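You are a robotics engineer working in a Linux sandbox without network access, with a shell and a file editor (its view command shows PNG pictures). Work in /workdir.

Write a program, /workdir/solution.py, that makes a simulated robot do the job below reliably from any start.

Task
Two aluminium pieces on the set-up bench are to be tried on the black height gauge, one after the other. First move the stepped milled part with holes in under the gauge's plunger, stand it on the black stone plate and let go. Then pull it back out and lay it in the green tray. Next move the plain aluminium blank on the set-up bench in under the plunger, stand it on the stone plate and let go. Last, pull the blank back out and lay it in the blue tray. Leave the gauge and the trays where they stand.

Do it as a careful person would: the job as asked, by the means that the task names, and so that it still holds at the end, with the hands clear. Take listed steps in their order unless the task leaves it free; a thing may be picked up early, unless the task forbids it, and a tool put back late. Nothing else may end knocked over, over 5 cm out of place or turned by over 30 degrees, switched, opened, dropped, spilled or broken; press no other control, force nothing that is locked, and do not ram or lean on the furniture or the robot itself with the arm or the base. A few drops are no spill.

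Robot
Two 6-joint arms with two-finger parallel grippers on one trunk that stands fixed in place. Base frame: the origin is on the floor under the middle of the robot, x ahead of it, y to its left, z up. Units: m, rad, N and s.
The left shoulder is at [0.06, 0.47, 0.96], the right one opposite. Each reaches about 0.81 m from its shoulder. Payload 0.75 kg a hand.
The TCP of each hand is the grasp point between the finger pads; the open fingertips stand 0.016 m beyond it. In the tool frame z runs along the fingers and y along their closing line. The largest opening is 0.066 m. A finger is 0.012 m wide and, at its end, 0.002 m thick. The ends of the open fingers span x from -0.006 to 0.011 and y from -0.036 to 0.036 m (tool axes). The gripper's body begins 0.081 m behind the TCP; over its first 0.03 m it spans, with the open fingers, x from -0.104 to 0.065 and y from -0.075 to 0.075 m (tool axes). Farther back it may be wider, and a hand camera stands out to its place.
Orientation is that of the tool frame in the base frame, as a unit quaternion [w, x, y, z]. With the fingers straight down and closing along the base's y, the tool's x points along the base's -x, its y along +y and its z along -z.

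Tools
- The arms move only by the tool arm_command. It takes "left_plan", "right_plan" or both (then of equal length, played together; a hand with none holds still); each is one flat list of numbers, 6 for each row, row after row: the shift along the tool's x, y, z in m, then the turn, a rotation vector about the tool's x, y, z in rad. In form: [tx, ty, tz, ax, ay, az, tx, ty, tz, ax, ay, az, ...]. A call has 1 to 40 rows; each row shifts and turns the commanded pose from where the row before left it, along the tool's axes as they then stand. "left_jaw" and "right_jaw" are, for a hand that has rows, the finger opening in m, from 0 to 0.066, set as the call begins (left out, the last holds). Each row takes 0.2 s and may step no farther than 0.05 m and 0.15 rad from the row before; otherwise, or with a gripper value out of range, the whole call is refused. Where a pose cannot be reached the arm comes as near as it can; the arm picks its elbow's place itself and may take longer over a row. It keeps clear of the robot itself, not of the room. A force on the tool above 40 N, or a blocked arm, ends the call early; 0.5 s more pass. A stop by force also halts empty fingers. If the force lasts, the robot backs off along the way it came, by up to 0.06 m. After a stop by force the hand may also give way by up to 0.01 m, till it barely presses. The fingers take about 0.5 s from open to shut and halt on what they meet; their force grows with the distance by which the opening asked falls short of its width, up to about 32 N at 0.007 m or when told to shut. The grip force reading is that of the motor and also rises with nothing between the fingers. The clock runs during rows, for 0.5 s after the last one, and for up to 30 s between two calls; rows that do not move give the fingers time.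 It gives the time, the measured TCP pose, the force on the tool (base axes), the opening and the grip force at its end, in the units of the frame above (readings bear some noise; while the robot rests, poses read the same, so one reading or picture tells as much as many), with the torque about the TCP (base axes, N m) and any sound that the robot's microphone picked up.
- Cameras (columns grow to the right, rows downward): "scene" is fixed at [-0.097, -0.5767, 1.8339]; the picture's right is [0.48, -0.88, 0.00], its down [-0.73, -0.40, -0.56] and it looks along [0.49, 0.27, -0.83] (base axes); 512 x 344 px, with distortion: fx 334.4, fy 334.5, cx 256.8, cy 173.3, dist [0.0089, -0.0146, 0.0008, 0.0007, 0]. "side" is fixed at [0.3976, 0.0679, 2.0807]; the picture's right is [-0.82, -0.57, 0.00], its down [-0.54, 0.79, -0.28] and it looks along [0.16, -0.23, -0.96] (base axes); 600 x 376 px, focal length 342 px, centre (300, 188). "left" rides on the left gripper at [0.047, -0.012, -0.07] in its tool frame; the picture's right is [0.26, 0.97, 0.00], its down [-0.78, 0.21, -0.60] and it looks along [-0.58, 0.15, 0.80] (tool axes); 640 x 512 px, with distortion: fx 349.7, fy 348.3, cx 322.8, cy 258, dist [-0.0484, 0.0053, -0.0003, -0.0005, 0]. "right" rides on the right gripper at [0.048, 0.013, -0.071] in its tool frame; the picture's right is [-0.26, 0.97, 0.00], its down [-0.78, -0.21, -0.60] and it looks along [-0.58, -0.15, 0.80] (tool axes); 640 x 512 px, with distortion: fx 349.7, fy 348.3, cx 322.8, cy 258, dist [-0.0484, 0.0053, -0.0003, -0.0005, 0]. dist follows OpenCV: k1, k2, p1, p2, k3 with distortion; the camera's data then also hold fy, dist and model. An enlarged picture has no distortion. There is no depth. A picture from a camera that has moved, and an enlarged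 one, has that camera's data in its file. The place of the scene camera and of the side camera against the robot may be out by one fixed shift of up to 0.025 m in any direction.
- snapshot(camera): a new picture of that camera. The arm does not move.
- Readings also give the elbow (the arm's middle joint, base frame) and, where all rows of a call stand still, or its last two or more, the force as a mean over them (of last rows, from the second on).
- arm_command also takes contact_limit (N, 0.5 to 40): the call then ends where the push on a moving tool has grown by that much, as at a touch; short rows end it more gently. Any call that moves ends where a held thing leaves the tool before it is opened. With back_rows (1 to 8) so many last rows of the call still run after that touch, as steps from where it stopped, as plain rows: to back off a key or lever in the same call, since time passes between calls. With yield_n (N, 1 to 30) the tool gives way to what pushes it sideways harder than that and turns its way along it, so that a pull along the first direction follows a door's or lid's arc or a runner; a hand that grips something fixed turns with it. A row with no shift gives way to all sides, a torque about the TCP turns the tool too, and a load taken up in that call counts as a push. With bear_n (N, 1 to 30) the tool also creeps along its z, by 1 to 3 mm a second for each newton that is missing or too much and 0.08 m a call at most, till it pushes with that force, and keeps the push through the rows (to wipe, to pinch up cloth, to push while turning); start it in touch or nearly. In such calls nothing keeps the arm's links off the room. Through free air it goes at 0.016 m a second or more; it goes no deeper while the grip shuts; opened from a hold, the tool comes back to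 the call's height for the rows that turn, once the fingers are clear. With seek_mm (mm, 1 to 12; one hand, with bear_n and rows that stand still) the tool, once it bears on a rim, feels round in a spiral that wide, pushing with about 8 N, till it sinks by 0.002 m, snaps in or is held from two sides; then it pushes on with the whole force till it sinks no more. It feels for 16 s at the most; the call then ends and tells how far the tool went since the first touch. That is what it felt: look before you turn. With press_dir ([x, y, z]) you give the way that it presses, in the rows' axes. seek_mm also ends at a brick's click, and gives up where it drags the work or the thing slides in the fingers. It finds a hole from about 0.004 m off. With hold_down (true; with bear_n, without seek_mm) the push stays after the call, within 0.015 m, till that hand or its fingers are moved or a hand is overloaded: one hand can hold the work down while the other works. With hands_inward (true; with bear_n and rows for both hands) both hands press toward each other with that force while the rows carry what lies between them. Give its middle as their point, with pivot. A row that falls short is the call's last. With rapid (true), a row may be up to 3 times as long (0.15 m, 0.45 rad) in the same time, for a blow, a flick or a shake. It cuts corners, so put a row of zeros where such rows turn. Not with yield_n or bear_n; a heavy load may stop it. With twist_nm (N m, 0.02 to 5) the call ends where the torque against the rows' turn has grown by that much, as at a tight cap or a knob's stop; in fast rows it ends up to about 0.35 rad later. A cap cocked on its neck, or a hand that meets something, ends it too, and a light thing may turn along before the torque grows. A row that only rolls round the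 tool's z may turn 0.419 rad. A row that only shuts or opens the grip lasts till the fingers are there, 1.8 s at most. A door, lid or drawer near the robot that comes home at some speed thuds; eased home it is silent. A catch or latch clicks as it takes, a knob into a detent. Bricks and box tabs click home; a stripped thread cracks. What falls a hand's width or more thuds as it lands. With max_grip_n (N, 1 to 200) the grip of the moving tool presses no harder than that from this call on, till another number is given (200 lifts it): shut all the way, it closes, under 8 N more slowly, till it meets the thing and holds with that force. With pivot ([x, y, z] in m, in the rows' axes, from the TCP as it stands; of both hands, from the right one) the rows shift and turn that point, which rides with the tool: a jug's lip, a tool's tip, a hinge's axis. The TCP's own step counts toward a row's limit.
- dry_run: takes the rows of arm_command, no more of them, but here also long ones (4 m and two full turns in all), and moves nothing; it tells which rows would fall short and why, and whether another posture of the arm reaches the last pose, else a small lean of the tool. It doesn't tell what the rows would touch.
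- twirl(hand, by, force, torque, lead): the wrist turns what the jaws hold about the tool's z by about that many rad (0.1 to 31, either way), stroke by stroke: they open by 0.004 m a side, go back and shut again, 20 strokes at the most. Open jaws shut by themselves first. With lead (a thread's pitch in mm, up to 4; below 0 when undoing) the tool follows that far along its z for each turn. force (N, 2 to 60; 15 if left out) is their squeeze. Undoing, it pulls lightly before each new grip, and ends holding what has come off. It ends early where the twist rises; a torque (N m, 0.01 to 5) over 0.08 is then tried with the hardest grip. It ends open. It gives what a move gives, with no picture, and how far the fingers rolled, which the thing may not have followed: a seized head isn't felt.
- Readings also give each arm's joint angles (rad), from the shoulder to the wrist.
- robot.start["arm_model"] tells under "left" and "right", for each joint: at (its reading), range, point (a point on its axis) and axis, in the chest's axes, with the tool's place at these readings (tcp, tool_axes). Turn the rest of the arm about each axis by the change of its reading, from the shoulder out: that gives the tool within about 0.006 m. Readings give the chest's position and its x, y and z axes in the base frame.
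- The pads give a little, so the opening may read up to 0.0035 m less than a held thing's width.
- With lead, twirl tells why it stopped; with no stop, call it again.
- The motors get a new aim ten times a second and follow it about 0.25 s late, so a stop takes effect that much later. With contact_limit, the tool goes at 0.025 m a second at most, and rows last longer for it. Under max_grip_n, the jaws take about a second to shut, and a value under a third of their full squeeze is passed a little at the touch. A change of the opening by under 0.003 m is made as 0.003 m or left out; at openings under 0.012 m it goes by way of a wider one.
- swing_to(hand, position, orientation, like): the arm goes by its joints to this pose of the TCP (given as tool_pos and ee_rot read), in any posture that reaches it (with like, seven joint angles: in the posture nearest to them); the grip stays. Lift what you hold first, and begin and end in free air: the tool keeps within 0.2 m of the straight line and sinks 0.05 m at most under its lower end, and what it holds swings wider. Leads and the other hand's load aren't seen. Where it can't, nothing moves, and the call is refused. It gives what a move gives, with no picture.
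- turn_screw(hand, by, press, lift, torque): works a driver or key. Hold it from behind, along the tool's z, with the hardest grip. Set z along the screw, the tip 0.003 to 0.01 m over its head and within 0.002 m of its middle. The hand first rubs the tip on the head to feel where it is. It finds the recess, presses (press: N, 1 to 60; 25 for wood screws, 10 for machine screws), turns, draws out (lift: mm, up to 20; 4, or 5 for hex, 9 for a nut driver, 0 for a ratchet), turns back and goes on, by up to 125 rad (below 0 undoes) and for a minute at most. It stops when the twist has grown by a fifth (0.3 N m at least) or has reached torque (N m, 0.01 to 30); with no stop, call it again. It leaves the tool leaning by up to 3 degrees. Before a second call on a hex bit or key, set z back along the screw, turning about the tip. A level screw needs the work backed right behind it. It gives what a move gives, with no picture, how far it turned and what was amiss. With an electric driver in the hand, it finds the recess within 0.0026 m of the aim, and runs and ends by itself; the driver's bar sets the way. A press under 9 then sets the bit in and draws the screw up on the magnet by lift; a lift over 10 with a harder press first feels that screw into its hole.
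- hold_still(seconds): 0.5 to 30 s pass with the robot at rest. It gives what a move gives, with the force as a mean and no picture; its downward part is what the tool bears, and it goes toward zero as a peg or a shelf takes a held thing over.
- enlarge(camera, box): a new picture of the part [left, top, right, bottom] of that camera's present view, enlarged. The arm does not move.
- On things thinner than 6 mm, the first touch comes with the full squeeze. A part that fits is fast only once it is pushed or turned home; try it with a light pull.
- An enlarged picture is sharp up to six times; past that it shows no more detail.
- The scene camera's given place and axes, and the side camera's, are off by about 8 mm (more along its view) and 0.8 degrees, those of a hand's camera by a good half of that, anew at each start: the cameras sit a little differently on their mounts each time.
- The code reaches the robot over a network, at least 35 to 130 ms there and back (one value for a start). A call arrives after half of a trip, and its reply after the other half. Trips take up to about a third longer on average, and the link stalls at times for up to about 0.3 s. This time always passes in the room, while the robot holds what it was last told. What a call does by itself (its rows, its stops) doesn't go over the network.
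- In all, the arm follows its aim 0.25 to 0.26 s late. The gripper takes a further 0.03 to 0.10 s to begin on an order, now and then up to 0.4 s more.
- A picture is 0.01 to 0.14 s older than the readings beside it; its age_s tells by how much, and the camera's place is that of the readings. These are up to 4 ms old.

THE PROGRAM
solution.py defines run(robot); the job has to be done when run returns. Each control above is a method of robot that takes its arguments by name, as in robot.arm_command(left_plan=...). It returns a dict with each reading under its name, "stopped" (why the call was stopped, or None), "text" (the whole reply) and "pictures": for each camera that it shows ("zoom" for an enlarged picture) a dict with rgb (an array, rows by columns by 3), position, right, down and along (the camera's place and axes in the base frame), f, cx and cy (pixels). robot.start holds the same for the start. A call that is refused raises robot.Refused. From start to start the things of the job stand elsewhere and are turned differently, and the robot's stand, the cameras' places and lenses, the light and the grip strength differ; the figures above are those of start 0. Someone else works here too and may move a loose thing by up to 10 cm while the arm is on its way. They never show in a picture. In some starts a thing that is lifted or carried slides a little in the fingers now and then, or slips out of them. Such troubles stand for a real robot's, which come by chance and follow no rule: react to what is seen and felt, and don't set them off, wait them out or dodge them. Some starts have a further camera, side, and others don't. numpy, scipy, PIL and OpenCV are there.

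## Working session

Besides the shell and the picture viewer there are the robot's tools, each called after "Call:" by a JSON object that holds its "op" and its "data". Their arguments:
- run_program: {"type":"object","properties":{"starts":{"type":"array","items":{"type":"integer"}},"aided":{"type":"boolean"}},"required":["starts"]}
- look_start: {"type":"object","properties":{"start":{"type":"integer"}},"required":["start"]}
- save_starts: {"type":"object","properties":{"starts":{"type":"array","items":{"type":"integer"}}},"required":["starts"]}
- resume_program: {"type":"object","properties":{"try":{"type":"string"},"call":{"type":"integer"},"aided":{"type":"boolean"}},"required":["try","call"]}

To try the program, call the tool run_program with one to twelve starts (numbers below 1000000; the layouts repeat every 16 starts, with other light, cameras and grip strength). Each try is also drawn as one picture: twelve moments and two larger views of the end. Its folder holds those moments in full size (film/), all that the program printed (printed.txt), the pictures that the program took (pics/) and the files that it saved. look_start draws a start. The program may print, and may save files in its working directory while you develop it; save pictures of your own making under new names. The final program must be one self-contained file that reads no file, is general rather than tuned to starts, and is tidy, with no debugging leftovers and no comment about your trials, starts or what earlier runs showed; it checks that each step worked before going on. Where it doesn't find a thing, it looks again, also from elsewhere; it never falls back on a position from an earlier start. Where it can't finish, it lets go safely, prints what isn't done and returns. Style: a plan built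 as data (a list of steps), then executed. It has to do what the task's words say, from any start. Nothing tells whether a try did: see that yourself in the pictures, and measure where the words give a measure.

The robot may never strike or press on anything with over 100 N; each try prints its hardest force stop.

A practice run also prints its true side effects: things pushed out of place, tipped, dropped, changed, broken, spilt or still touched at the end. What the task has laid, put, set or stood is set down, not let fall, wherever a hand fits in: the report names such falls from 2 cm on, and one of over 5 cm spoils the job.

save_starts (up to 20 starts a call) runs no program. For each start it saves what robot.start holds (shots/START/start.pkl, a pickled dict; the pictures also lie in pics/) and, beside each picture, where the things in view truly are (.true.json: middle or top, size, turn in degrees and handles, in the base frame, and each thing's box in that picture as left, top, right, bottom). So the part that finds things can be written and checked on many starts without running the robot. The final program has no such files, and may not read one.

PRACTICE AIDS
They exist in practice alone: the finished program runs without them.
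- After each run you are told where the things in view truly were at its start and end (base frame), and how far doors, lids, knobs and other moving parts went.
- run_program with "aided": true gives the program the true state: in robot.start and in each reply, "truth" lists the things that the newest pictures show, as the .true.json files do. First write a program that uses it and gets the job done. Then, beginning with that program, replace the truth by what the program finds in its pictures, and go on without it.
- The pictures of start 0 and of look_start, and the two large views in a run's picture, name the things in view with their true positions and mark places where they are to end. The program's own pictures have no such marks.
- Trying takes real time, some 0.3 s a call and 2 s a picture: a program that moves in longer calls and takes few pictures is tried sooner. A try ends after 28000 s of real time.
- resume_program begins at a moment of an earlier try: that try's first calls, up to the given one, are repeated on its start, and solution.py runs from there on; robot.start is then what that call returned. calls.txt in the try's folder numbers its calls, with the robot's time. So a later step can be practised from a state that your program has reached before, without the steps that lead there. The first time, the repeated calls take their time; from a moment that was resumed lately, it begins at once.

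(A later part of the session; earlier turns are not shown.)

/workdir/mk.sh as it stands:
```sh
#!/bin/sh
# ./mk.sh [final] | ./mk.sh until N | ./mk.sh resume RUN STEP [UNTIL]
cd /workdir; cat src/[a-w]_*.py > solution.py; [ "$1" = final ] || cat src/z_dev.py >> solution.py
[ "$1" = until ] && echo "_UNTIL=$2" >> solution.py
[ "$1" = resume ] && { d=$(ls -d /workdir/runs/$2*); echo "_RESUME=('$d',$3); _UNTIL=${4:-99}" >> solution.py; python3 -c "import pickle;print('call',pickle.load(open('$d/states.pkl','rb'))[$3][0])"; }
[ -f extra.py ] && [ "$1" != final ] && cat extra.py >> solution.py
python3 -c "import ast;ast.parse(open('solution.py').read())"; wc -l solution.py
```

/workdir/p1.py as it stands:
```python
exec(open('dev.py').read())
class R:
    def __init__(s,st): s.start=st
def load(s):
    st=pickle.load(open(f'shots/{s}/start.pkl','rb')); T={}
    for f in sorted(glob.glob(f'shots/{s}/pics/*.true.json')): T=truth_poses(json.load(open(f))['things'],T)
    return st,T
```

```bash
cd /workdir && cat src/g_job.py
```

```text
# --------------------------------------------------------------------------
# The job
# --------------------------------------------------------------------------

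PLATE_YAWS = span(-67.5, 105, 7.5) * DEGREE
TIPPING_COST = 15.0  # tipping a piece in under the plunger is for where the left hand cannot lift that
STRIP = np.column_stack(combinations(0.64, span(-0.8, 0.6, 0.2), BENCH))  # tiles of the bench within reach


class Job:
    """The steps of the job. Each says whether a look has shown it to be done."""

    def __init__(self, robot):
        self.gauge = Gauge()
        self.things = {thing.name: thing for thing in (
            Tray("blue tray", 2), self.gauge, Tray("green tray", 1), milled_part(), blank())}
        self.map = Map(list(self.things.values()))
        self.cameras = [FixedCamera(robot, name, self.map) for name in ("scene", "side")
                        if name in robot.start["pictures"]]
        self.arms = self.right, self.left = [Arm(robot, side, self.map) for side in ("right", "left")]
        self.acquainted = set()

    # Steps

    def get_ready(self):
        """Swing each arm ahead by its waist alone, which takes it out of any doorway, and bring it to rest."""
        for arm in self.arms:
            for joints in (arm.joints * (0, 1, 1, 1, 1, 1), resting(arm)):
                arm.follow(joints[None], 0.04, learn=False)
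            arm.anchor()
        return True

    def survey(self):
        pictures = {}
        for thing in self.things.values():
            if thing.pose is None:
                self.find(thing, pictures)
        return True

    def stand_on_plate(self, piece, tray):
        """Stand the piece before the plunger, turned so that it can be slid in and pulled out again."""
        self.get_bearings(self.right)
        goals = self.plunger_goals(piece, tray)
        starts = self.gauge.pose @ upright((-0.05, -0.042, PLATE_TOP), PLATE_YAWS)
        costs = np.minimum([self.helped_entry(piece, start, goals).cost for start in starts], 60.0)
        if costs.min() > TIPPING_COST:
            costs = np.minimum(costs, [self.tipped_entry(piece, start, goals).cost for start in starts])
        self.carry(piece, lambda: self.plate_goals(piece, self.right, costs))
        return self.stands_on(piece, self.gauge)

    def slide_under(self, piece, tray):
        """Slide the piece in while the left hand holds the plunger up; where that cannot be done, tip it in."""
        def plan(entry):
            return entry(piece, piece.pose, self.plunger_goals(piece, tray))

        if self.is_under_plunger(piece):
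            return True
        helped, tipped = plan(self.helped_entry).cost, plan(self.tipped_entry).cost
        if not self.stands_on(piece, self.gauge) or np.isinf(min(helped, tipped)):
            self.stand_on_plate(piece, tray)
            raise Setback(f"the {piece.name} had to be stood before the plunger again")
        if helped < tipped:
            self.lift_plunger()
        arm = self.move(piece, lambda: plan(self.helped_entry if helped < tipped else self.tipped_entry)).arm
        self.let_go()
        self.look_at(arm or self.right, piece)
        return self.is_under_plunger(piece)

    def pull_out(self, piece, tray):
        """Slide the piece out, if possible toward the arm that is to carry it on."""
        def plan():
            motions = (self.best_motion(piece, piece.pose, self.plate_goals(piece, arm), False) for arm in arms)
            return next((motion for motion in motions if motion.cost < 25), Motion())

        arms = self.carrier(tray), self.other(self.carrier(tray))
        if not self.is_clear_of_plunger(piece):
            self.look_at(self.move(piece, plan).arm or arms[0], piece)
        return self.is_clear_of_plunger(piece)

    def lay(self, piece, tray):
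        if not self.stands_on(piece, tray) and self.pull_out(piece, tray):
            self.look_at(self.carrier(tray), tray)
            self.carry(piece, lambda: self.tray_goals(piece, tray))
        return self.stands_on(piece, tray)

    def stand_clear(self):
        for arm in self.arms:
            self.rest(arm)
        return True

    # Where the pieces are, and where they may go

    @staticmethod
    def stands_on(piece, stand):
        if isinstance(stand, Tray):
            return stand.margin(apply(piece.pose, piece.points)).min() > 0.0
        return stand.margin(piece.place) > 0.004

    def is_under_plunger(self, piece):
        x, y, _ = np.abs(piece.local(self.gauge.place))
        return x < piece.length / 2 - 0.005 and y < piece.width / 2 - 0.005

    def is_clear_of_plunger(self, piece):
        return piece.distance(self.gauge.place + UP * PLUNGER_TIP) > 0.008

    def nearest_arm(self, body):
        return min(self.arms, key=lambda arm: arm.distance(body.place))

    def other(self, arm):
        return self.left if arm is self.right else self.right

    def carrier(self, tray):
        """The arm that takes a piece from the gauge to the tray."""
        return self.nearest_arm(tray if self.left.distance(self.gauge.place) < 0.8 else self.gauge)

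    def plunger_goals(self, piece, tray):
        """Poses of the piece under the plunger, best if central and if it is easy to pull out again."""
        yaw, short = combinations(span(-60, 85, 5) * DEGREE, span(0.0, piece.length / 2 - 0.012, 0.006))
        goals = self.gauge.pose @ upright(UP * PLATE_TOP - short[:, None] * level(yaw), yaw)
        pulls = [holds(self.carrier(tray), piece, goal, False, [self.gauge])[1].min(initial=np.inf) for goal in goals]
        return least(goals[:, None], pulls + (short / 0.01) ** 2, len(goals))

    def plate_goals(self, piece, arm, yaw_costs=np.zeros(len(PLATE_YAWS))):
        """Poses on the plate that are clear of the plunger, toward the arm's side."""
        x, y, turns = combinations(span(-0.06, -0.02, 0.008), span(-0.05, 0.06, 0.008), range(len(PLATE_YAWS)))
        goals = self.gauge.pose @ upright(np.c_[x, y, np.full(len(x), PLATE_TOP)], PLATE_YAWS[turns])
        places = goals[:, :3, 3]
        beyond = arm.distance(places) - min(arm.distance(self.gauge.place) - 0.06, 0.71)
        costs = (np.maximum(0.028 - self.gauge.margin(places), 0) / 0.009) ** 2 + (beyond / 0.02) ** 2
        return free_goals(piece, goals, costs + yaw_costs[turns], self.map.placed(but=piece))

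    def tray_goals(self, piece, tray):
        x, y, yaws = combinations(span(-0.075, 0.075, 0.025), span(-0.066, 0.066, 0.022), span(0, 165, 15) * DEGREE)
        goals = tray.pose @ upright(np.c_[x, y, np.full(len(x), TRAY_FLOOR)], yaws)
        return free_goals(piece, goals, (x ** 2 + y ** 2) / 0.05 ** 2, self.map.placed(but=piece))

    def handy_goals(self, piece):
        """Poses close to where the piece is that point at a shoulder, at an easy distance from it."""
        arm = self.nearest_arm(piece)
        heading = bearing(piece.place - arm.chain.shoulder)
        out, swing = combinations(span(-0.03, 0.09, 0.03), span(-60, 60, 15) * DEGREE)
        places = piece.place + np.outer(out, level(heading))
        costs = (swing / (25 * DEGREE)) ** 2 + ((arm.distance(places) - 0.63) / 0.04) ** 2
        costs[self.map.floor(places) != self.map.floor(piece.place)] = np.inf
        return free_goals(piece, upright(places, heading + swing), costs, self.map.placed(but=piece))

    def helped_entry(self, piece, pose, goals):
        """The right hand's best Motion in under the plunger, with the left hand holding that up."""
        hold = self.left.pose if self.left.held else plunger_hold(self.left, self.gauge, [self.gauge])
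        if hold is None:
            return Motion()
        return plan_motion(self.right, piece, pose, *goals, False, [self.gauge, hand_body("left", KNOB_WIDTH, hold)])

    def tipped_entry(self, piece, pose, goals):
        """The best Motion in under the plunger for one hand alone."""
        routes, costs = tipping_routes(piece, pose, *goals, self.gauge)
        arm = self.nearest_arm(self.gauge)
        return plan_motion(arm, piece, pose, routes, costs + TIPPING_COST, False, self.obstacles(arm, piece))

    def best_motion(self, piece, pose, goals, lifting=True):
        return best_of(plan_motion(arm, piece, pose, *goals, lifting, self.obstacles(arm, piece)) for arm in self.arms)

    # Looking

    def views(self, near, pictures):
        """Views of each tile of the bench, nearest first: from the fixed cameras, and then from the hands."""
        tiles = sorted(STRIP, key=lambda tile: np.linalg.norm(tile - near))
        for camera in self.cameras:
            for tile in tiles:
                key = camera, tile[1]
                if key not in pictures:
                    pictures[key] = camera.enlarged(tile, 0.2)
                if pictures[key]:
                    yield camera.view(pictures[key]), tile
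        for tile in tiles:
            arm = min(self.arms, key=lambda arm: arm.distance(tile))
            joints = viewpoint(arm, tile, 0.3, self.obstacles(arm))
            if joints is not None:
                self.travel(arm, joints)
                yield arm.view(), tile

    def find(self, body, pictures=None):
        """Search the whole bench for a body, beginning where it was last seen, or else by the other things."""
        self.stand_clear()
        known = [body.place] if body.pose is not None else [thing.place for thing in self.map.placed()][:1]
        best, score = None, SEEN
        for view, tile in self.views((known or [STRIP.mean(0)])[0], {} if pictures is None else pictures):
            fit = self.map.search(view, body, tile, 0.16 if view.eye in self.arms else 0.14)
            if fit and merit(fit, body) > score:
                best, score = fit, merit(fit, body)
            if score > SURE or (best and view.eye in self.arms):
                break
        if best is None:
            raise Setback(f"the {body.name} is not to be found")
        self.map.adopt(best, body)
        if isinstance(body, Piece):
            self.map.loosen(body, body.doubt(0.015, 0.1))

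    def hand_view(self, arm):
        view = arm.view()
        view.screens = {hand: hand.pose for hand in self.obstacles(arm) if hand not in self.map.bodies}
        return view

    def glance(self, arm):
        """Where a hand has brought a piece near the gauge, let the gauge show where that hand is."""
        if self.gauge.margin(arm.pose[:3, 3]) > -0.04:
            fit = self.map.fit(self.hand_view(arm), {self.gauge: self.gauge.pose})
            if fit.overall - fit.strain > SURE:
                self.map.learn(fit)

    def look_at(self, arm, body, distance=0.14):
        """Have the arm's camera see a body: close up, then from farther off, then where a search finds it."""
        self.get_bearings(arm)
        if isinstance(body, Piece):
            self.map.loosen(body, body.doubt(0.004, 0.03), keep=1.0)
        for attempt in range(6):
            if attempt in (2, 4):
                self.map.misses[body].append(body.place)
                self.find(body)
            point = body.place + UP * (PLUNGER_TIP if body is self.gauge else 0.02)
            joints = viewpoint(arm, point, distance + 0.07 * (attempt % 2), self.obstacles(arm))
            if joints is None:
                raise Setback(f"the {body.name} is out of the {arm.side} hand's sight")
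            self.travel(arm, joints)
            if self.map.sight(self.hand_view(arm), body, 0.12):
                return
        raise Setback(f"the {body.name} is not where it seemed to be")

    def get_bearings(self, arm):
        """Before an arm first goes near anything, it looks at the gauge to learn how far its readings are off."""
        if arm not in self.acquainted:
            self.acquainted.add(arm)
            self.look_at(arm, self.gauge, 0.25)
            self.look_at(arm, self.gauge, 0.16)

    # Moving

    def obstacles(self, arm, but=None):
        """What an arm has to keep clear of. The other hand is at rest unless it holds something."""
        other = self.other(arm)
        return list(self.map.placed(but)) + [hand_body(other.side, other.gap, other.pose)] * bool(other.held)

    def rest(self, arm):
        if not arm.held and np.abs(arm.joints - resting(arm)).max() > 0.2:
            arm.follow(travelling_way(arm, resting(arm), self.obstacles(arm)), 0.04, learn=False)

    def travel(self, arm, joints):
        self.rest(self.other(arm))
        arm.follow(travelling_way(arm, joints, self.obstacles(arm)), 0.04, learn=False)

    def come_near(self, arm, pose, body):
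        """Bring the hand just short of a pose at the body, and say whether the body shows there, unmoved."""
        before = body.pose
        self.travel(arm, arm.joints_for(backed(pose, STAND_OFF)))
        arm.reach(backed(pose, 0.048), 0.004)
        if self.map.sight(self.hand_view(arm), body, 0.05) and separation(body.pose, before) < 0.008:
            return True
        self.look_at(arm, body)
        return False

    @staticmethod
    def close_on(arm, pose, body, width, force):
        arm.reach(backed(pose, 0.035), 0.002)
        arm.reach(pose)
        hold = inverse(body.pose) @ arm.pose
        arm.held = Held(body, squared(hold) if isinstance(body, Piece) else hold, width)
        arm.jaw(0.0, force)
        if abs(arm.gap - width) > 0.0065:
            raise Setback(f"the {arm.side} hand has not got the {body.name}")

    def move(self, piece, plan):
        """Look at the piece, grip it, carry out the Motion that plan() gives then, let go, and return that Motion."""
        self.look_at(plan().arm or self.nearest_arm(piece), piece)
        for _ in range(4):
            motion = plan()
            if motion.arm is None:
                return motion
            if self.come_near(motion.arm, piece.pose @ motion.hold, piece):
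                self.close_on(motion.arm, piece.pose @ motion.hold, piece, motion.width, 200.0)
                (self.lift_over if motion.lifting else self.slide)(motion.arm, motion.way)
                self.set_down(motion.arm)
                return motion
        raise Setback(f"the {piece.name} does not keep its place")

    def slide(self, arm, way):
        """Slide the held piece along the way, with an early glance at the gauge. A stretched arm leans on it."""
        piece = arm.held.body
        way = [partway(arm.pose, way[0], 0.5), way[0]] if len(way) == 1 else way
        for i, pose in enumerate(way, 1):
            lifted = apply(pose @ inverse(arm.held.hold), piece.points)[:, 2].min() > piece.place[2] + 0.004
            stretched = min(arm.joints[2], arm.joints_for(pose)[2]) < 0.8
            arm.load = piece.mass if lifted else -0.3 if stretched else -0.1
            arm.line(pose, 0.008, learn=False)
            if i == 1:
                self.glance(arm)
            goal = pose if lifted else shifted(pose, UP * (arm.pose - pose)[2, 3])
            arm.settle(goal, 0.002, 3 if i == len(way) else 1)

    def lift_over(self, arm, way):
        route = carrying_way(arm, way[-1], self.obstacles(arm, arm.held.body))
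        if route is None:
            raise Setback(f"there is no free way for the {arm.held.body.name}")
        arm.load = arm.held.body.mass
        arm.reach(arm.pose_at(route[0]), 0.003)
        for part in np.array_split(route[1:], len(route) // 7 + 1):
            arm.follow(part, 0.016)
        self.glance(arm)
        arm.reach(shifted(way[-1], UP * 0.006), 0.0025)

    def carry(self, piece, goals):
        """Carry the piece to one of goals(); where that is hard or cannot be done, first to a handier pose."""
        def plan():
            nonlocal direct
            wanted = goals()
            direct = self.best_motion(piece, piece.pose, wanted)
            if direct.cost < wanted[1].min(initial=np.inf) + 6:
                return direct
            handy = self.handy_goals(piece)
            detour = best_of(self.best_motion(piece, piece.pose, handy, lifting) for lifting in (True, False))
            onward = self.best_motion(piece, detour.goal, wanted) if detour.arm else Motion()
            return direct if direct.cost < detour.cost + onward.cost + 3 * detours else detour

        direct = None
        for detours in range(5):
            motion = self.move(piece, plan)
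            if motion.arm is None:
                self.nudge(piece)
                continue
            self.look_at(motion.arm, piece)
            if motion is direct:
                return
        raise Setback(f"the {piece.name} cannot be turned so that a hand can carry it")

    def note_place(self, arm, doubt):
        """Put the held piece on the map, upright on what is under the hand, and say how high above that it is."""
        piece = arm.held.body
        pose = arm.pose @ inverse(arm.held.hold)
        piece.pose = upright(np.r_[pose[:2, 3], self.map.floor(pose[:3, 3])], bearing(pose[:, 0]))
        self.map.loosen(piece, piece.doubt(doubt, 14 * doubt), keep=1.0)
        return pose[2, 3] - piece.place[2]

    def set_down(self, arm):
        """Lower the held piece onto what is under it, let go, and draw the hand back."""
        arm.line(shifted(arm.pose, -UP * (self.note_place(arm, 0.006) + 0.004)), 0.006, learn=False)
        self.release(arm)

    def put_by(self, arm):
        """Bring the held piece, upright, over the nearest spot that has room for it, and set it down."""
        piece, steps = arm.held.body, span(-0.06, 0.06, 0.01)
        height = self.note_place(arm, 0.0)
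        places = piece.place + np.column_stack(combinations(steps, steps, 0.0))
        costs = np.linalg.norm(places - piece.place, axis=1) / 0.003
        floors = self.map.floor(places[:, None] + level(span(0, 315, 45) * DEGREE) * 0.012)
        costs[(floors != piece.place[2]).any(1)] = np.inf
        goals = free_goals(piece, upright(places, piece.yaw), costs, self.map.placed(but=piece))[0]
        if len(goals):
            arm.line(shifted(goals[0, 0] @ arm.held.hold, UP * np.clip(height, 0.0, 0.06)), 0.008)
        self.set_down(arm)

    @staticmethod
    def release(arm):
        arm.jaw(OPEN)
        arm.held, arm.load, arm.bias = None, 0.0, np.zeros((2, 6))
        arm.line(backed(arm.pose, 0.03), 0.01)
        arm.line(backed(arm.pose, STAND_OFF - 0.03))

    def nudge(self, piece):
        """Push one end of a piece that lies across the arm's reach, with shut fingers, to turn it."""
        arm = self.nearest_arm(piece)
        push = plan_push(arm, piece, self.obstacles(arm, piece))
        if push is None:
            raise Setback(f"the {piece.name} is out of reach")
        if self.come_near(arm, piece.pose @ push[0], piece):
            arm.jaw(0.0, 10.0)
            for pose in piece.pose @ push:
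                arm.reach(pose, 0.003)
            arm.line(shifted(backed(arm.pose, 0.05), UP * 0.02))
            arm.jaw(OPEN)
            self.map.loosen(piece, piece.doubt(0.01, 0.3), keep=1.0)

    def lift_plunger(self):
        arm, gauge = self.left, self.gauge
        self.look_at(arm, gauge, 0.16)
        for _ in range(3):
            hold = plunger_hold(arm, gauge, self.obstacles(arm))
            if hold is None:
                raise Setback("the plunger is out of the left hand's reach")
            grip = inverse(gauge.pose) @ hold
            if self.come_near(arm, hold, gauge):
                self.close_on(arm, gauge.pose @ grip, gauge, KNOB_WIDTH, 14.0)
                arm.line(shifted(arm.pose, UP * PLUNGER_RISE), 0.006)
                arm.settle(shifted(gauge.pose @ arm.held.hold, UP * PLUNGER_RISE), 0.003)
                return
        raise Setback("the gauge does not show clearly")

    def lower_plunger(self):
        """Ease the plunger down, onto a piece if one is under it, and let go."""
        arm = self.left
        tops = [PLATE_TOP + body.height for body in self.map.placed()
                if isinstance(body, Piece) and self.is_under_plunger(body)]
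        rise = max(tops + [PLUNGER_TIP]) - PLUNGER_TIP
        arm.line(shifted(self.gauge.pose @ arm.held.hold, UP * rise), 0.005, learn=False)
        self.release(arm)

    def let_go(self):
        """Set down whatever the hands still hold."""
        for arm in self.arms:
            if arm.held and arm.held.body is self.gauge:
                self.lower_plunger()
            elif arm.held and abs(arm.gap - arm.held.width) < 0.0065:
                self.put_by(arm)
            elif arm.held:
                self.note_place(arm, 0.02)
                self.release(arm)
        return True


Step = namedtuple("Step", "words action things")

PLAN = [
    Step("bring the arms to rest", Job.get_ready, ()),
    Step("find the gauge, the trays and the pieces", Job.survey, ()),
    Step("stand the milled part on the stone plate", Job.stand_on_plate, ("milled part", "green tray")),
    Step("move the milled part in under the plunger and let go", Job.slide_under, ("milled part", "green tray")),
    Step("pull the milled part back out", Job.pull_out, ("milled part", "green tray")),
    Step("lay the milled part in the green tray", Job.lay, ("milled part", "green tray")),
    Step("stand the blank on the stone plate", Job.stand_on_plate, ("blank", "blue tray")),
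    Step("move the blank in under the plunger and let go", Job.slide_under, ("blank", "blue tray")),
    Step("pull the blank back out", Job.pull_out, ("blank", "blue tray")),
    Step("lay the blank in the blue tray", Job.lay, ("blank", "blue tray")),
    Step("take the hands clear", Job.stand_clear, ()),
]
TRIES = 5


def attempt(action, *arguments):
    """Run an action, and say whether it worked."""
    try:
        return action(*arguments)
    except Setback as setback:
        print("Setback:", setback)
        return False


def run(robot):
    job = Job(robot)
    for number, step in enumerate(PLAN):
        things = [job.things[name] for name in step.things]
        if any(attempt(job.let_go) and attempt(step.action, job, *things) for _ in range(TRIES)):
            print("Done:", step.words)
        else:
            any(attempt(job.let_go) for _ in range(TRIES))
            attempt(job.stand_clear)
            print("Not done:", "; ".join(left.words for left in PLAN[number:-1]))
            return
```

```bash
cd /workdir && cat src/z_dev.py ed.py ev.py p2.py
```

```text
import pickle as _pk, traceback as _tb
_EV=[]; _CALLS=[]; _TRUTH={}
def _ev(*a): _EV.append(f'[{len(_CALLS)}] '+' '.join(map(str,a)))
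def _f(v,k=1e3): return ','.join(f'{x*k:.0f}' for x in np.ravel(v))
def _tr(r):
    for t in reversed(r.get('truth') or []): _TRUTH[t['name']]=t
class _Rec:
    def __init__(s,r): s.r=r; s.start=r.start; s.Refused=r.Refused; _tr(r.start)
    def __getattr__(s,n):
        def call(**k):
            r=getattr(s.r,n)(**k); _CALLS.append((n,k,r)); _tr(r)
            if r.get('stopped') or any('reach' in x for x in r): _ev('STOP',str(r.get('stopped'))[:110],{x:r[x] for x in r if 'reach' in x},[r[s+'_joint angles'][3] for s in('right','left') if s+'_plan' in k or k.get('hand')==s])
            if 'sound' in r: _ev('SOUND',r['sound'])
            return r
        return call
def _wrap(cls,name,after):
    old=cls.__dict__[name]; static=isinstance(old,staticmethod); old=getattr(cls,name)
    def new(*a,**k):
        n=len(_CALLS); r=old(*a,**k); after(r,n,*a,**k); return r
    setattr(cls,name,staticmethod(new) if static else new)
def _rel(body,M):
    t=_TRUTH.get({'blank':'aluminium blank'}.get(body.name,body.name)); g=_TRUTH.get('gauge plate')
    if not(t and g and 'centre' in t and M.bodies[1].pose is not None): return ''
    return f"true {_f(np.array(t['centre'][:2])-g['top'][:2])};{wrapped(t['yaw']+90,180):.0f} z{t['foot_top_z'][0]:.3f} tilt{t.get('tilt')}"
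def _est(b,M): return f"est {_f((b.place-M.bodies[1].place)[:2])};{np.degrees(wrapped(b.yaw,np.pi)):.0f}" if M.bodies[1].pose is not None else ''
_sight=Map.sight; _FITS=[]
_wrap(Map,'learn',lambda r,n,M,fit:_FITS.append(fit))
def _s(M,view,body,radius):
    a=view.eye; rel=inverse(body.pose)@a.pose; _FITS.clear(); ok=_sight(M,view,body,radius)
    _ev('  see',a.side[0],body.name[:6],f'q{_FITS[-1].quality[body]:.2f}' if ok else 'FAIL','jump',_f((inverse(body.pose)@a.pose)[:3,3]-rel[:3,3]),_est(body,M) if isinstance(body,Piece) else '',_rel(body,M),'plunger %s'%_TRUTH['gauge plunger']['now'] if _TRUTH.get('gauge plunger',{}).get('now') else ''); return ok
Map.sight=_s
_wrap(Job,'find',lambda r,n,J,b,p=None:_ev('found',b.name,f'q{_FITS[-1].quality[b]:.2f}',_FITS[-1].view.eye.__dict__.get('name','hand'),_est(b,J.map),_rel(b,J.map)))
_wrap(Arm,'settle',lambda r,n,a,pose,tolerance=0,tries=0:_ev('    settle',a.side[0],len(_CALLS)-n,'err',_f(difference(a.pose,pose)[:3]),'bend %.2f pitch %.2f'%(a.joints[2],a.joints[4]),'F',_f(_CALLS[-1][2].get(a.side+'_wrist_force',[]),1)))
_wrap(Arm,'jaw',lambda r,n,a,o,f=0:_ev('   jaw',a.side[0],_f(a.gap),_CALLS[-1][2][a.side+'_gripper_force']))
def _desc(m,J):
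    dip=lambda P: np.degrees(np.arcsin(-P[2,2])); g=m.goal[:3,3]; ref=min([J.gauge,J.things['green tray'],J.things['blue tray']],key=lambda b:np.linalg.norm(b.place-g))
    return f"{'W' if len(m.way)>1 else 'C' if m.lifting else 'S'}{m.arm.side[0]} c{m.cost:.0f} d{dip(m.hold):.0f}/{dip(m.way[-1]):.0f} h{np.degrees(wrapped(bearing(m.hold[:,2]),np.pi)):.0f} b{np.hypot(*(m.hold@PAD)[:2,3])*1e3:.0f} {ref.name[:2]}({_f((g-ref.place)[:2])};{np.degrees(wrapped(bearing(m.goal[:,0]),np.pi)):.0f})"
_mv=Job.move
def _m(J,piece,plan):
    last=[None]
    def p():
        m=plan(); d=_desc(m,J) if m.arm else 'none'
        _ev('PLAN',piece.name[:6],d); return m
    return _mv(J,piece,p)
Job.move=_m
_gl=Job.glance
def _g(J,a):
    p=a.pose; _FITS.clear(); _gl(J,a); _ev('  glance',f'q{_FITS[-1].overall:.2f} jump '+_f((a.pose-p)[:3,3]) if _FITS else 'none',_rel(a.held.body,J.map),'est',_f((a.pose@inverse(a.held.hold))[:3,3]-J.gauge.place))
Job.glance=_g
_wrap(Job,'nudge',lambda r,n,J,p:_ev('NUDGED'))
_print=print
def print(*a):
    _ev(*a)
    if a[0]!='Done:': _print(*a)
_STATES={}; _CASES=[]; _RESUME=None; _UNTIL=99
import io as _io
def _dump(o):
    class P(_pk.Pickler):
        def persistent_id(s,x):
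            if type(x).__name__=='_Rec': return 'robot'
            if isinstance(x,type) and globals().get(x.__name__) is x and x.__module__==Job.__module__: return x.__name__
    f=_io.BytesIO(); P(f).dump(o); return f.getvalue()
def _load(b,robot):
    class U(_pk.Unpickler):
        def persistent_load(s,x): return robot if x=='robot' else globals()[x]
    return U(_io.BytesIO(b)).load()
_hv=Job.hand_view
def _h(J,arm):
    v=_hv(J,arm); M=J.map; pl=M.placed()
    _CASES.append(dict(call=len(_CALLS),side=arm.side,pose=v.pose,mount=arm.mount,gap=arm.gap,joints=arm.joints,errors=arm.errors,prior=M.prior(v,pl)[1],placed={b.name:p for b,p in pl.items()},
        held=arm.held and (arm.held.body.name,arm.held.hold),screens=[(b.name,p) for b,p in v.screens.items()])); return v
Job.hand_view=_h
_s0=Map.sight
def _s1(M,view,body,radius):
    ok=_s0(M,view,body,radius)
    if _CASES: _CASES[-1].update(body=body.name,radius=radius,ok=ok,after=(view.eye.pose@view.eye.mount,body.pose))
    return ok
Map.sight=_s1
def _step(i,step):
    def act(J,*a):
        if i>_UNTIL: raise SystemExit
        if i not in _STATES: _STATES[i]=(len(_CALLS),_dump(J))
        return step.action(J,*a)
    return step._replace(action=act)
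PLAN[:]=[_step(i,s) for i,s in enumerate(PLAN)]
_run=run
def run(robot):
    global Job
    try:
        rec=_Rec(robot)
        if _RESUME:
            n,b=_pk.load(open(_RESUME[0]+'/states.pkl','rb'))[_RESUME[1]]; J=_load(b,rec); _CALLS.extend([('old',{},{})]*n); del PLAN[:_RESUME[1]]
            for b,new in zip(J.map.bodies,(Tray("blue tray",2),Gauge(),Tray("green tray",1),milled_part(),blank())): b.__dict__.update({**new.__dict__,'pose':b.pose})
            Job.__new__=staticmethod(lambda c,r:J); Job.__init__=lambda s,r:None
        _run(rec)
    except SystemExit: pass
    except Exception: _ev(_tb.format_exc()); _print(_tb.format_exc()[-600:])
    finally:
        if type(robot).__name__!='Replay':
            open('ev.txt','w').write('\n'.join(_EV)+'\n'); _pk.dump((robot.start,_CALLS),open('calls.pkl','wb')); _pk.dump(_STATES,open('states.pkl','wb')); _pk.dump(_CASES,open('cases.pkl','wb'))
def sub(f,a,b,n=1):
    s=open(f).read(); assert s.count(a)>=1,(f,a); s=s.replace(a,b) if n==0 else s.replace(a,b,n); open(f,'w').write(s)
def between(f,a,b,new):
    s=open(f).read(); i=s.index(a); j=s.index(b,i) if b else len(s); open(f,'w').write(s[:i]+new+s[j:])
A,B,C,M,E_,F,G,Z=['src/'+n+'.py' for n in 'a_geometry b_shapes c_vision d_map e_arm f_plan g_job z_dev'.split()]
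# ev.py RUNPREFIX : anomalies of each run
import sys,glob,re,numpy as np
for d in sorted(glob.glob(f'runs/{sys.argv[1]}*')):
    L=open(d+'/ev.txt').read().split('\n'); out=[]; plan=None; t=open(d+'/calls.txt').read().split('\n')[-2].split()
    for l in L:
        n=l.split(']')[0][1:]; b=l[len(n)+3:].strip(); m=re.search(r'est (-?\d+),(-?\d+);(-?\d+) true (-?\d+),(-?\d+);(-?\d+)',b)
        if b.startswith('PLAN'): plan=b[5:]
        elif b.startswith('jaw'):
            if plan and float(b.split()[-1])>20: out.append(f'[{n}]{plan[0]} {plan[7:] if plan[0]=="m" else plan[6:]}'); plan=None
        elif b.startswith(('see','found')):
            q=re.search(r'q(\S+)',b); bad='FAIL' in b or float(q[1])<.56
            if m:
                e=np.array(m.groups(),int); far=np.hypot(*e[:2])>120; bad|=np.hypot(*(e[:2]-e[3:5]))>(20 if b[0]=='f' else 12 if far else 4) or abs((e[2]-e[5]+90)%180-90)>5
            if bad: out.append(f'[{n}]{b}')
        elif b.startswith('settle'):
            e=np.array(b.split()[4].split(','),int)
            if np.linalg.norm(e)>4.5: out.append(f'[{n}]{b}')
        elif b.startswith('glance'):
            m=re.search(r'true (-?\d+),(-?\d+);.*est (-?\d+),(-?\d+)',b)
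            if m:
                e=np.array(m.groups(),int)
                if np.hypot(*e[:2])<90 and (np.hypot(*(e[:2]-e[2:]))>6): out.append(f'[{n}]{b}')
        elif b.startswith('Done'): out.append('OK:'+b.split()[1]) if b.split()[1] in('move','lay','take') else 0
        elif b.startswith('STOP'): out.append(f'[{n}]STOP '+re.sub(r'.*hand\): |; the comm.*?\{','',b)[:70]+b[-8:])
        elif 'held up' not in b and b: out.append(f'[{n}]{b[:150]}')
    print('==',d[5:],'layout',int(d.split('start')[1])%16,t[0],'calls',t[1],'s'); print('  '+' | '.join(out))
exec(open('p1.py').read())
# kinematic mock: checks planning only
rng=np.random.default_rng(0); OUT=[]
def follow(self,route,pace,learn=True):
    route=np.vstack([self.joints,route]); P=self.pose_at(np.linspace(route[:-1],route[1:],8)).reshape(-1,4,4)
    if all(b.pose is not None for b in J.map.bodies):
        ob=[b for b in J.obstacles(self) if not isinstance(b,Piece)]
        pts=apply(P,hand_points(self.side,self.gap))
        for c,who in [(b.distance(pts).min(),b.name[:2]) for b in ob]+[(pts[...,2].min()-BENCH,'be')]:
            if c<J.low and not(self.held and self.held.body is J.gauge): J.low,J.who=c,who+('H' if self.held else '')
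    if self.held and self.held.body is not J.gauge: J.bends+=list(route[:,2]); J.pitch=min(J.pitch,route[:,4].min())
    if not((route[1:]>Arm.LOW-.1)&(route[1:]<Arm.HIGH+.1)).all(): OUT.append(f'LIMIT{route[-1].round(2)}')
    self.joints=route[-1]
def jaw(self,o,f=200): self.gap=o or (self.held.width if self.held else 0)
Arm.follow=follow; Arm.jaw=jaw; Arm.anchor=lambda s:None; Arm.view=lambda s:type('V',(),{})()
Map.sight=lambda s,v,b,r:True; Job.glance=lambda s,a:None
def find(self,b,p=None): b.pose=T[b.name.split()[0]]; self.map.loosen(b,b.doubt(.1,.5))
Job.find=find
_mv=Job.move
def mv(self,piece,plan):
    m=_mv(self,piece,plan)
    dip=lambda P: np.degrees(np.arcsin(-P[2,2]))
    if m.arm:
        g=m.goal[:3,3]; ref=min([self.gauge,self.things['green tray'],self.things['blue tray']],key=lambda b:np.linalg.norm(b.place-g)); pad=(m.hold@PAD)[:3,3]
        OUT.append(f"{'W' if len(m.way)>1 else 'C' if m.lifting else 'S'}{m.arm.side[0]} c{m.cost:.0f} d{dip(m.hold):.0f}/{dip(m.way[-1]):.0f} h{np.degrees(wrapped(bearing(m.hold[:,2]),np.pi)):.0f} b{np.hypot(*pad[:2])*1e3:.0f} ({(g-ref.place)[0]*1e3:.0f},{(g-ref.place)[1]*1e3:.0f};{np.degrees(wrapped(bearing(m.goal[:,0]),np.pi)):.0f})"+self.txt)
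    else: OUT.append('-')
    return m
Job.move=mv
_sd=Job.set_down
def sd(self,arm):
    p=arm.held.body; _sd(self,arm); p.pose=nudged(p.pose,rng.normal(size=6)*[.002,.002,0,0,0,.04]); b=self.bends; self.txt=f' m{self.low*1e3:.0f}{self.who} e{b[0]:.2f}/{min(b):.2f}/{b[-1]:.2f} p{self.pitch:.2f}'.replace('0.','.'); self.low=1; self.bends=[]; self.pitch=9
Job.set_down=sd
_lp=Job.lift_plunger
def lp(self):
    _lp(self); OUT.append("P"); self.low=1
Job.lift_plunger=lp
_n=Job.nudge
def nudge(self,p):
    arm=self.right; push=plan_push(arm,p,self.obstacles(arm,p)); _n(self,p); OUT.append('NUDGE')
    a=push[0][:3,3]; d=push[1][:3,3]-a; p.pose=p.pose@upright(d*.25,np.sign(np.cross(a,d)[2])*.5)
Job.nudge=nudge
_i=Job.__init__
def init(self,r):
    global J; _i(self,r); J=self; self.low=1; self.bends=[]; self.pitch=9
Job.__init__=init
_p=print
def print(*a):
    if a[0]!='Done:': OUT.append(' '.join(map(str,a))[:70])
    elif 'green' in a[1]: OUT.append('\n      ')
if __name__=='__main__':
  for s in map(int,sys.argv[1:]):
    st,T=load(s); OUT.clear(); t=time.time(); run(R(st)); _p(s,f'[{time.time()-t:.0f}s]',' | '.join(OUT),flush=True)
```

```bash
cd /workdir && ./mk.sh && (timeout 500 python3 vc.py test > o1.txt 2>&1 &) ; timeout 560 python3 p2.py 0 7 2 5 2>&1 | cut -c1-900; sleep 5; tail -15 o1.txt | cut -c1-300
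```

```text
1752 solution.py
0 [58s] Cr c19 d45/45 h-7 b0 (-44,-34;52) m15gaH e.77/.74/1.34 p.58 | Wr c18 d36/36 h0 b16 (-4,-5;50) m11gaH e1.51/.85/1.31 p.48 | Sr c1 d33/33 h0 b16 (-44,-34;52) m14gaH e1.32/1.32/1.55 p.48 | Cr c15 d25/25 h-90 b5 (-48,-47;-57) m2beH e.99/.33/.36 p.40 | 
       | Cr c18 d35/35 h0 b0 (-44,-34;-15) m15gaH e.81/.79/1.30 p.81 | Wr c18 d36/36 h0 b16 (-6,0;0) m10gaH e1.34/.88/1.26 p.51 | Sr c1 d31/31 h0 b5 (-44,-34;-15) m17gaH e1.29/1.29/1.36 p.55 | Cr c0 d40/40 h0 b0 (0,0;-30) m17gaH e1.30/1.27/1.30 p.69
7 [34s] Cr c32 d35/30 h-90 b5 (-60,-50;-30) m14bl e1.15/.59/.62 p.21 | Wl c19 d38/38 h0 b22 (-6,2;-15) m12gaH e1.31/.80/1.19 p.26 | Sl c1 d18/18 h0 b11 (-44,46;-15) m15gaH e1.38/1.38/1.64 p.45 | Cl c0 d45/45 h0 b0 (0,0;30) m15grH e1.29/1.22/1.24 p.44 | 
       | Sr c7 d41/41 h15 b0 (17,-226;-17) m14bl e.43/.43/1.16 p.60 | Cr c21 d30/25 h0 b6 (-60,-50;30) m12be e1.32/.66/.68 p.40 | P | Sr c11 d16/16 h0 b33 (-10,-6;30) m18gaH e.92/.33/.33 p.40 | Sr c11 d16/16 h0 b27 (-60,-50;22) m21ga e.34/.34/.85 p.32 | Cr c6 d25/30 h7 b6 (-44,-0;-15) m12beH e.69/.60/.76 p.36
2 [23s] Cr c3 d40/40 h0 b0 (-44,-34;67) m15gaH e.83/.81/.86 p.68 | P | Sr c2 d28/28 h0 b11 (-2,-6;70) m13gaH e1.08/.65/.66 p.61 | Sr c1 d33/33 h0 b22 (-44,30;67) m12gaH e.67/.67/.83 p.57 | Cl c1 d40/40 h-90 b0 (0,0;-59) m15grH e.95/.92/1.63 p.56 | 
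       | Cr c1 d35/35 h0 b0 (-52,-34;15) m17gaH e1.78/.96/.99 p.41 | P | Sr c1 d28/28 h0 b5 (0,0;20) m15gaH e1.12/.72/.73 p.50 | Sr c1 d28/28 h0 b5 (-52,-34;15) m14ga e.74/.74/1.11 p.45 | Cr c0 d40/40 h0 b0 (22,0;-15) m17blH e.92/.77/.95 p.65
5 [17s] Cr c2 d45/45 h0 b0 (-44,-34;82) m15gaH e1.17/.98/1.01 p.88 | P | Sr c2 d38/38 h0 b16 (0,0;80) m13gaH e1.20/.82/.82 p.78 | Sl c2 d28/28 h-90 b5 (-44,38;82) m15ga e.72/.72/1.09 p.75 | Cl c1 d45/45 h-90 b0 (0,0;-88) m15grH e.89/.85/1.45 p.45 | 
       | Cr c1 d45/45 h0 b0 (-52,-34;15) m16bl e1.31/1.17/1.20 p.63 | P | Sr c1 d26/26 h0 b0 (0,0;15) m15gaH e1.41/1.09/1.09 p.55 | Sr c1 d26/26 h0 b0 (-52,-34;15) m16ga e1.12/1.12/1.42 p.53 | Cr c0 d45/45 h0 b0 (0,0;-15) m17blH e1.16/1.13/1.36 p.70
gauge 52 fail 0 err p50/90/max 0.9 3.1 12.6 q p10/50 0.76 0.80 t0.5
    022 38 214 0 ok e [12. -3.  2.] y1 q0.81 pre [11. -5.  2.] ref 0.90 0.90
    022 40 49 0 ok e [ 8. -2. -2.] y0 q0.81 pre [10.  1. -1.] ref 0.91 0.91
tray 18 fail 0 err p50/90/max 1.4 8.0 17.3 q p10/50 0.89 0.98 t0.3
    016 39 115 0 ok e [12.  9.  8.] y0 q0.96 pre [12. 11. 11.] ref 0.85 0.98
    022 40 171 0 ok e [ 9. 10.  7.] y-1 q0.92 pre [8. 9. 8.] ref 0.73 0.88
milled 149 fail 0 err p50/90/max 1.2 1.9 4.0 q p10/50 0.65 0.71 t0.8
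blank 71 fail 1 err p50/90/max 0.5 2.3 6.9 q p10/50 0.71 0.85 t0.6
    016 39 141 0 ok e [-4. -2.  2.] y-0 q0.79 pre [ -9. -11.   1.] ref 0.78 0.71
    016 39 162 0 ok e [-4. -2.  2.] y1 q0.74 pre [-5. -3.  2.] ref 0.73 0.70
    016 39 182 0 ok e [ 5. -1. -2.] y-0 q0.82 pre [ 2. -1.  0.] ref 0.80 0.77
    022 36 146 0 ok e [-4.  1.  2.] y0 q0.69 pre [-33.  -3.   2.] ref 0.67 0.74
    022 38 154 0 FAIL e [-92.  -5.  -4.] y6 q0.00 pre [-92.  -5.  -4.] ref 0.69 0.63
    022 43 138 0 ok e [ 5. -1. -2.] y-1 q0.69 pre [ 8. -2. -0.] ref 0.69 0.71
    024 33 138 0 ok e [-6.  0.  4.] y0 q0.73 pre [-22. -11.   3.] ref 0.73 0.75
```

Call:
{"op": "run_program", "data": {"starts": [48,55,50,53], "aided": true}}

```text
start 48: the program ran to its end; ended at 998 s after 336 calls; force stops 0; side effects: none; picture: runs/028_start48/film.png
truly, at the start (base frame, m): milled part middle [0.622, -0.45, 0.873], turned 180.0 degrees; gauge plate top [0.632, -0.175, 0.89], turned -90.0 degrees; green parts tray top [0.647, 0.144, 0.854], turned -177.0 degrees; aluminium blank middle [0.635, -0.707, 0.87], turned 8.0 degrees; blue blank tray top [0.652, -0.4, 0.854], turned -90.0 degrees; gauge plunger middle [0.632, -0.175, 1.081], slid to -0.0 (shut 0.0, open 0.07); blue blank tray middle [0.652, -0.4, 0.861], turned -90.0 degrees; height gauge middle [0.632, -0.14, 0.995], turned -90.0 degrees
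truly, at the end (base frame, m): milled part middle [0.601, 0.098, 0.873], turned 123.0 degrees; gauge plate top [0.635, -0.173, 0.89], turned -89.0 degrees; green parts tray top [0.647, 0.144, 0.854], turned -177.0 degrees; aluminium blank middle [0.657, -0.401, 0.874], turned 60.0 degrees; blue blank tray top [0.652, -0.4, 0.854], turned -90.0 degrees; blue blank tray middle [0.652, -0.4, 0.861], turned -90.0 degrees; gauge plunger middle [0.635, -0.173, 1.081], slid to -0.0 (shut 0.0, open 0.07)
truly, parts that move: gauge plunger slides from 0 (shut) to 70 (open) mm: -0 at the start, -0 to 28.9 on the way, -0 at the end; gauge data button slides from 0 (shut) to 2 (open) mm: -0 at the start, -0 to -0 on the way, -0 at the end; bench vise right jaw slides from 0 (shut) to 6 (open) mm: 0 at the start, 0 to 0 on the way, 0 at the end; bench vise left jaw slides from 0 (shut) to 6 (open) mm: 0 at the start, 0 to 0 on the way, 0 at the end; bench vise lever turns from -35 (shut) to 35 (open) degrees: 35 at the start, 35 to 35 on the way, 35 at the end; parts scale tare button slides from 0 (shut) to 2 (open) mm: -0 at the start, -0 to -0 on the way, -0 at the end

start 55: the program ran to its end; ended at 963 s after 330 calls; force stops 2, the hardest at 40 N; side effects: none; picture: runs/028_start55/film.png
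truly, at the start (base frame, m): milled part middle [0.628, -0.15, 0.873], turned 180.0 degrees; gauge plate top [0.638, 0.125, 0.89], turned -90.0 degrees; green parts tray top [0.658, 0.42, 0.854], turned -90.0 degrees; aluminium blank middle [0.675, -0.326, 0.87], turned 21.0 degrees; blue blank tray top [0.658, -0.1, 0.854], turned -90.0 degrees; gauge plunger middle [0.638, 0.125, 1.081], slid to -0.0 (shut 0.0, open 0.07); gauge data button middle [0.638, 0.107, 1.044], slid to -0.0 (shut 0.0, open 0.002); height gauge middle [0.638, 0.16, 0.995], turned -90.0 degrees
truly, at the end (base frame, m): milled part middle [0.661, 0.424, 0.873], turned -60.0 degrees; gauge plate top [0.637, 0.125, 0.89], turned -90.0 degrees; green parts tray top [0.659, 0.42, 0.854], turned -90.0 degrees; aluminium blank middle [0.614, -0.051, 0.874], turned 64.0 degrees; blue blank tray top [0.658, -0.1, 0.854], turned -90.0 degrees; green parts tray middle [0.659, 0.42, 0.861], turned -90.0 degrees; gauge plunger middle [0.637, 0.125, 1.081], slid to -0.0 (shut 0.0, open 0.07)
truly, parts that move: gauge plunger slides from 0 (shut) to 70 (open) mm: -0 at the start, -0 to 35 on the way, -0 at the end; gauge data button slides from 0 (shut) to 2 (open) mm: -0 at the start, -0 to -0 on the way, -0 at the end; bench vise right jaw slides from 0 (shut) to 6 (open) mm: 0 at the start, 0 to 0 on the way, 0 at the end; bench vise left jaw slides from 0 (shut) to 6 (open) mm: 0 at the start, 0 to 0 on the way, 0 at the end; bench vise lever turns from -35 (shut) to 35 (open) degrees: 35 at the start, 35 to 35 on the way, 35 at the end
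Setback: the left arm was held up: stopped in row 16 (left hand): the held thing left the tool; the commanded pose is now the measured one

start 50: the program ran to its end; ended at 745 s after 263 calls; force stops 0; side effects: none; picture: runs/028_start50/film.png
truly, at the start (base frame, m): milled part middle [0.61, -0.268, 0.873], turned -180.0 degrees; gauge plate top [0.62, 0.007, 0.89], turned -90.0 degrees; green parts tray top [0.591, 0.435, 0.854], turned 91.0 degrees; aluminium blank middle [0.592, -0.424, 0.87], turned 75.0 degrees; blue blank tray top [0.64, -0.218, 0.854], turned -90.0 degrees; start button middle [-0.025, -0.648, 1.105], slid to -0.0 (shut 0.0, open 0.004); gauge plunger middle [0.62, 0.007, 1.081], slid to -0.0 (shut 0.0, open 0.07); height gauge middle [0.62, 0.042, 0.995], turned -90.0 degrees; emergency stop button middle [-0.095, -0.628, 1.02], slid to 0.0 (shut 0.0, open 0.008)
truly, at the end (base frame, m): milled part middle [0.598, 0.434, 0.873], turned -149.0 degrees; gauge plate top [0.619, 0.007, 0.89], turned -90.0 degrees; green parts tray top [0.591, 0.435, 0.854], turned 91.0 degrees; aluminium blank middle [0.663, -0.22, 0.874], turned 75.0 degrees; blue blank tray top [0.64, -0.218, 0.854], turned -90.0 degrees; green parts tray middle [0.591, 0.435, 0.861], turned 91.0 degrees; vise clamp switch middle [-0.042, -0.641, 1.19], turned to -45.0 degrees (shut -45.0, open 45.0)
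truly, parts that move: start button slides from 0 (shut) to 4 (open) mm: -0 at the start, -0 to -0 on the way, -0 at the end; gauge plunger slides from 0 (shut) to 70 (open) mm: -0 at the start, -0 to 34.6 on the way, -0 at the end; emergency stop button slides from 0 (shut) to 8 (open) mm: 0 at the start, 0 to 0 on the way, 0 at the end; bench vise right jaw slides from 0 (shut) to 6 (open) mm: 0 at the start, 0 to 0 on the way, 0 at the end; bench vise lever turns from -35 (shut) to 35 (open) degrees: 35 at the start, 35 to 35 on the way, 35 at the end; gauge data button slides from 0 (shut) to 2 (open) mm: -0 at the start, -0 to -0 on the way, -0 at the end; bench vise left jaw slides from 0 (shut) to 6 (open) mm: 0 at the start, 0 to 0 on the way, 0 at the end; parts scale tare button slides from 0 (shut) to 2 (open) mm: -0 at the start, -0 to -0 on the way, -0 at the end
Setback: the right arm was held up: stopped in row 9 (right hand): the held thing left the tool; the commanded pose is now the measured one

start 53: the program ran to its end; ended at 709 s after 247 calls; force stops 0; side effects: none; picture: runs/028_start53/film.png
truly, at the start (base frame, m): milled part middle [0.559, -0.3, 0.873], turned -180.0 degrees; gauge plate top [0.569, -0.025, 0.89], turned -90.0 degrees; green parts tray top [0.599, 0.262, 0.854], turned -88.0 degrees; aluminium blank middle [0.597, -0.447, 0.87], turned 35.0 degrees; blue blank tray top [0.589, -0.25, 0.854], turned -90.0 degrees; gauge plunger middle [0.569, -0.025, 1.081], slid to -0.0 (shut 0.0, open 0.07); gauge data button middle [0.569, -0.043, 1.044], slid to -0.0 (shut 0.0, open 0.002); height gauge middle [0.569, 0.01, 0.995], turned -90.0 degrees; blue blank tray middle [0.589, -0.25, 0.861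], turned -90.0 degrees; green parts tray middle [0.599, 0.262, 0.861], turned -88.0 degrees
truly, at the end (base frame, m): milled part middle [0.602, 0.265, 0.873], turned -178.0 degrees; gauge plate top [0.568, -0.024, 0.89], turned -90.0 degrees; green parts tray top [0.599, 0.262, 0.854], turned -88.0 degrees; aluminium blank middle [0.591, -0.25, 0.874], turned 90.0 degrees; blue blank tray top [0.589, -0.25, 0.854], turned -90.0 degrees; blue blank tray middle [0.589, -0.25, 0.861], turned -90.0 degrees; green parts tray middle [0.599, 0.262, 0.861], turned -88.0 degrees
truly, parts that move: gauge plunger slides from 0 (shut) to 70 (open) mm: -0 at the start, -0 to 32.6 on the way, -0 at the end; gauge data button slides from 0 (shut) to 2 (open) mm: -0 at the start, -0 to -0 on the way, -0 at the end; bench vise right jaw slides from 0 (shut) to 6 (open) mm: 0 at the start, 0 to 0 on the way, 0 at the end; bench vise left jaw slides from 0 (shut) to 6 (open) mm: 0 at the start, 0 to 0 on the way, 0 at the end; bench vise lever turns from -35 (shut) to 35 (open) degrees: 35 at the start, 35 to 35 on the way, 35 at the end; parts scale tare button slides from 0 (shut) to 2 (open) mm: -0 at the start, -0 to -0 on the way, -0 at the end
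```

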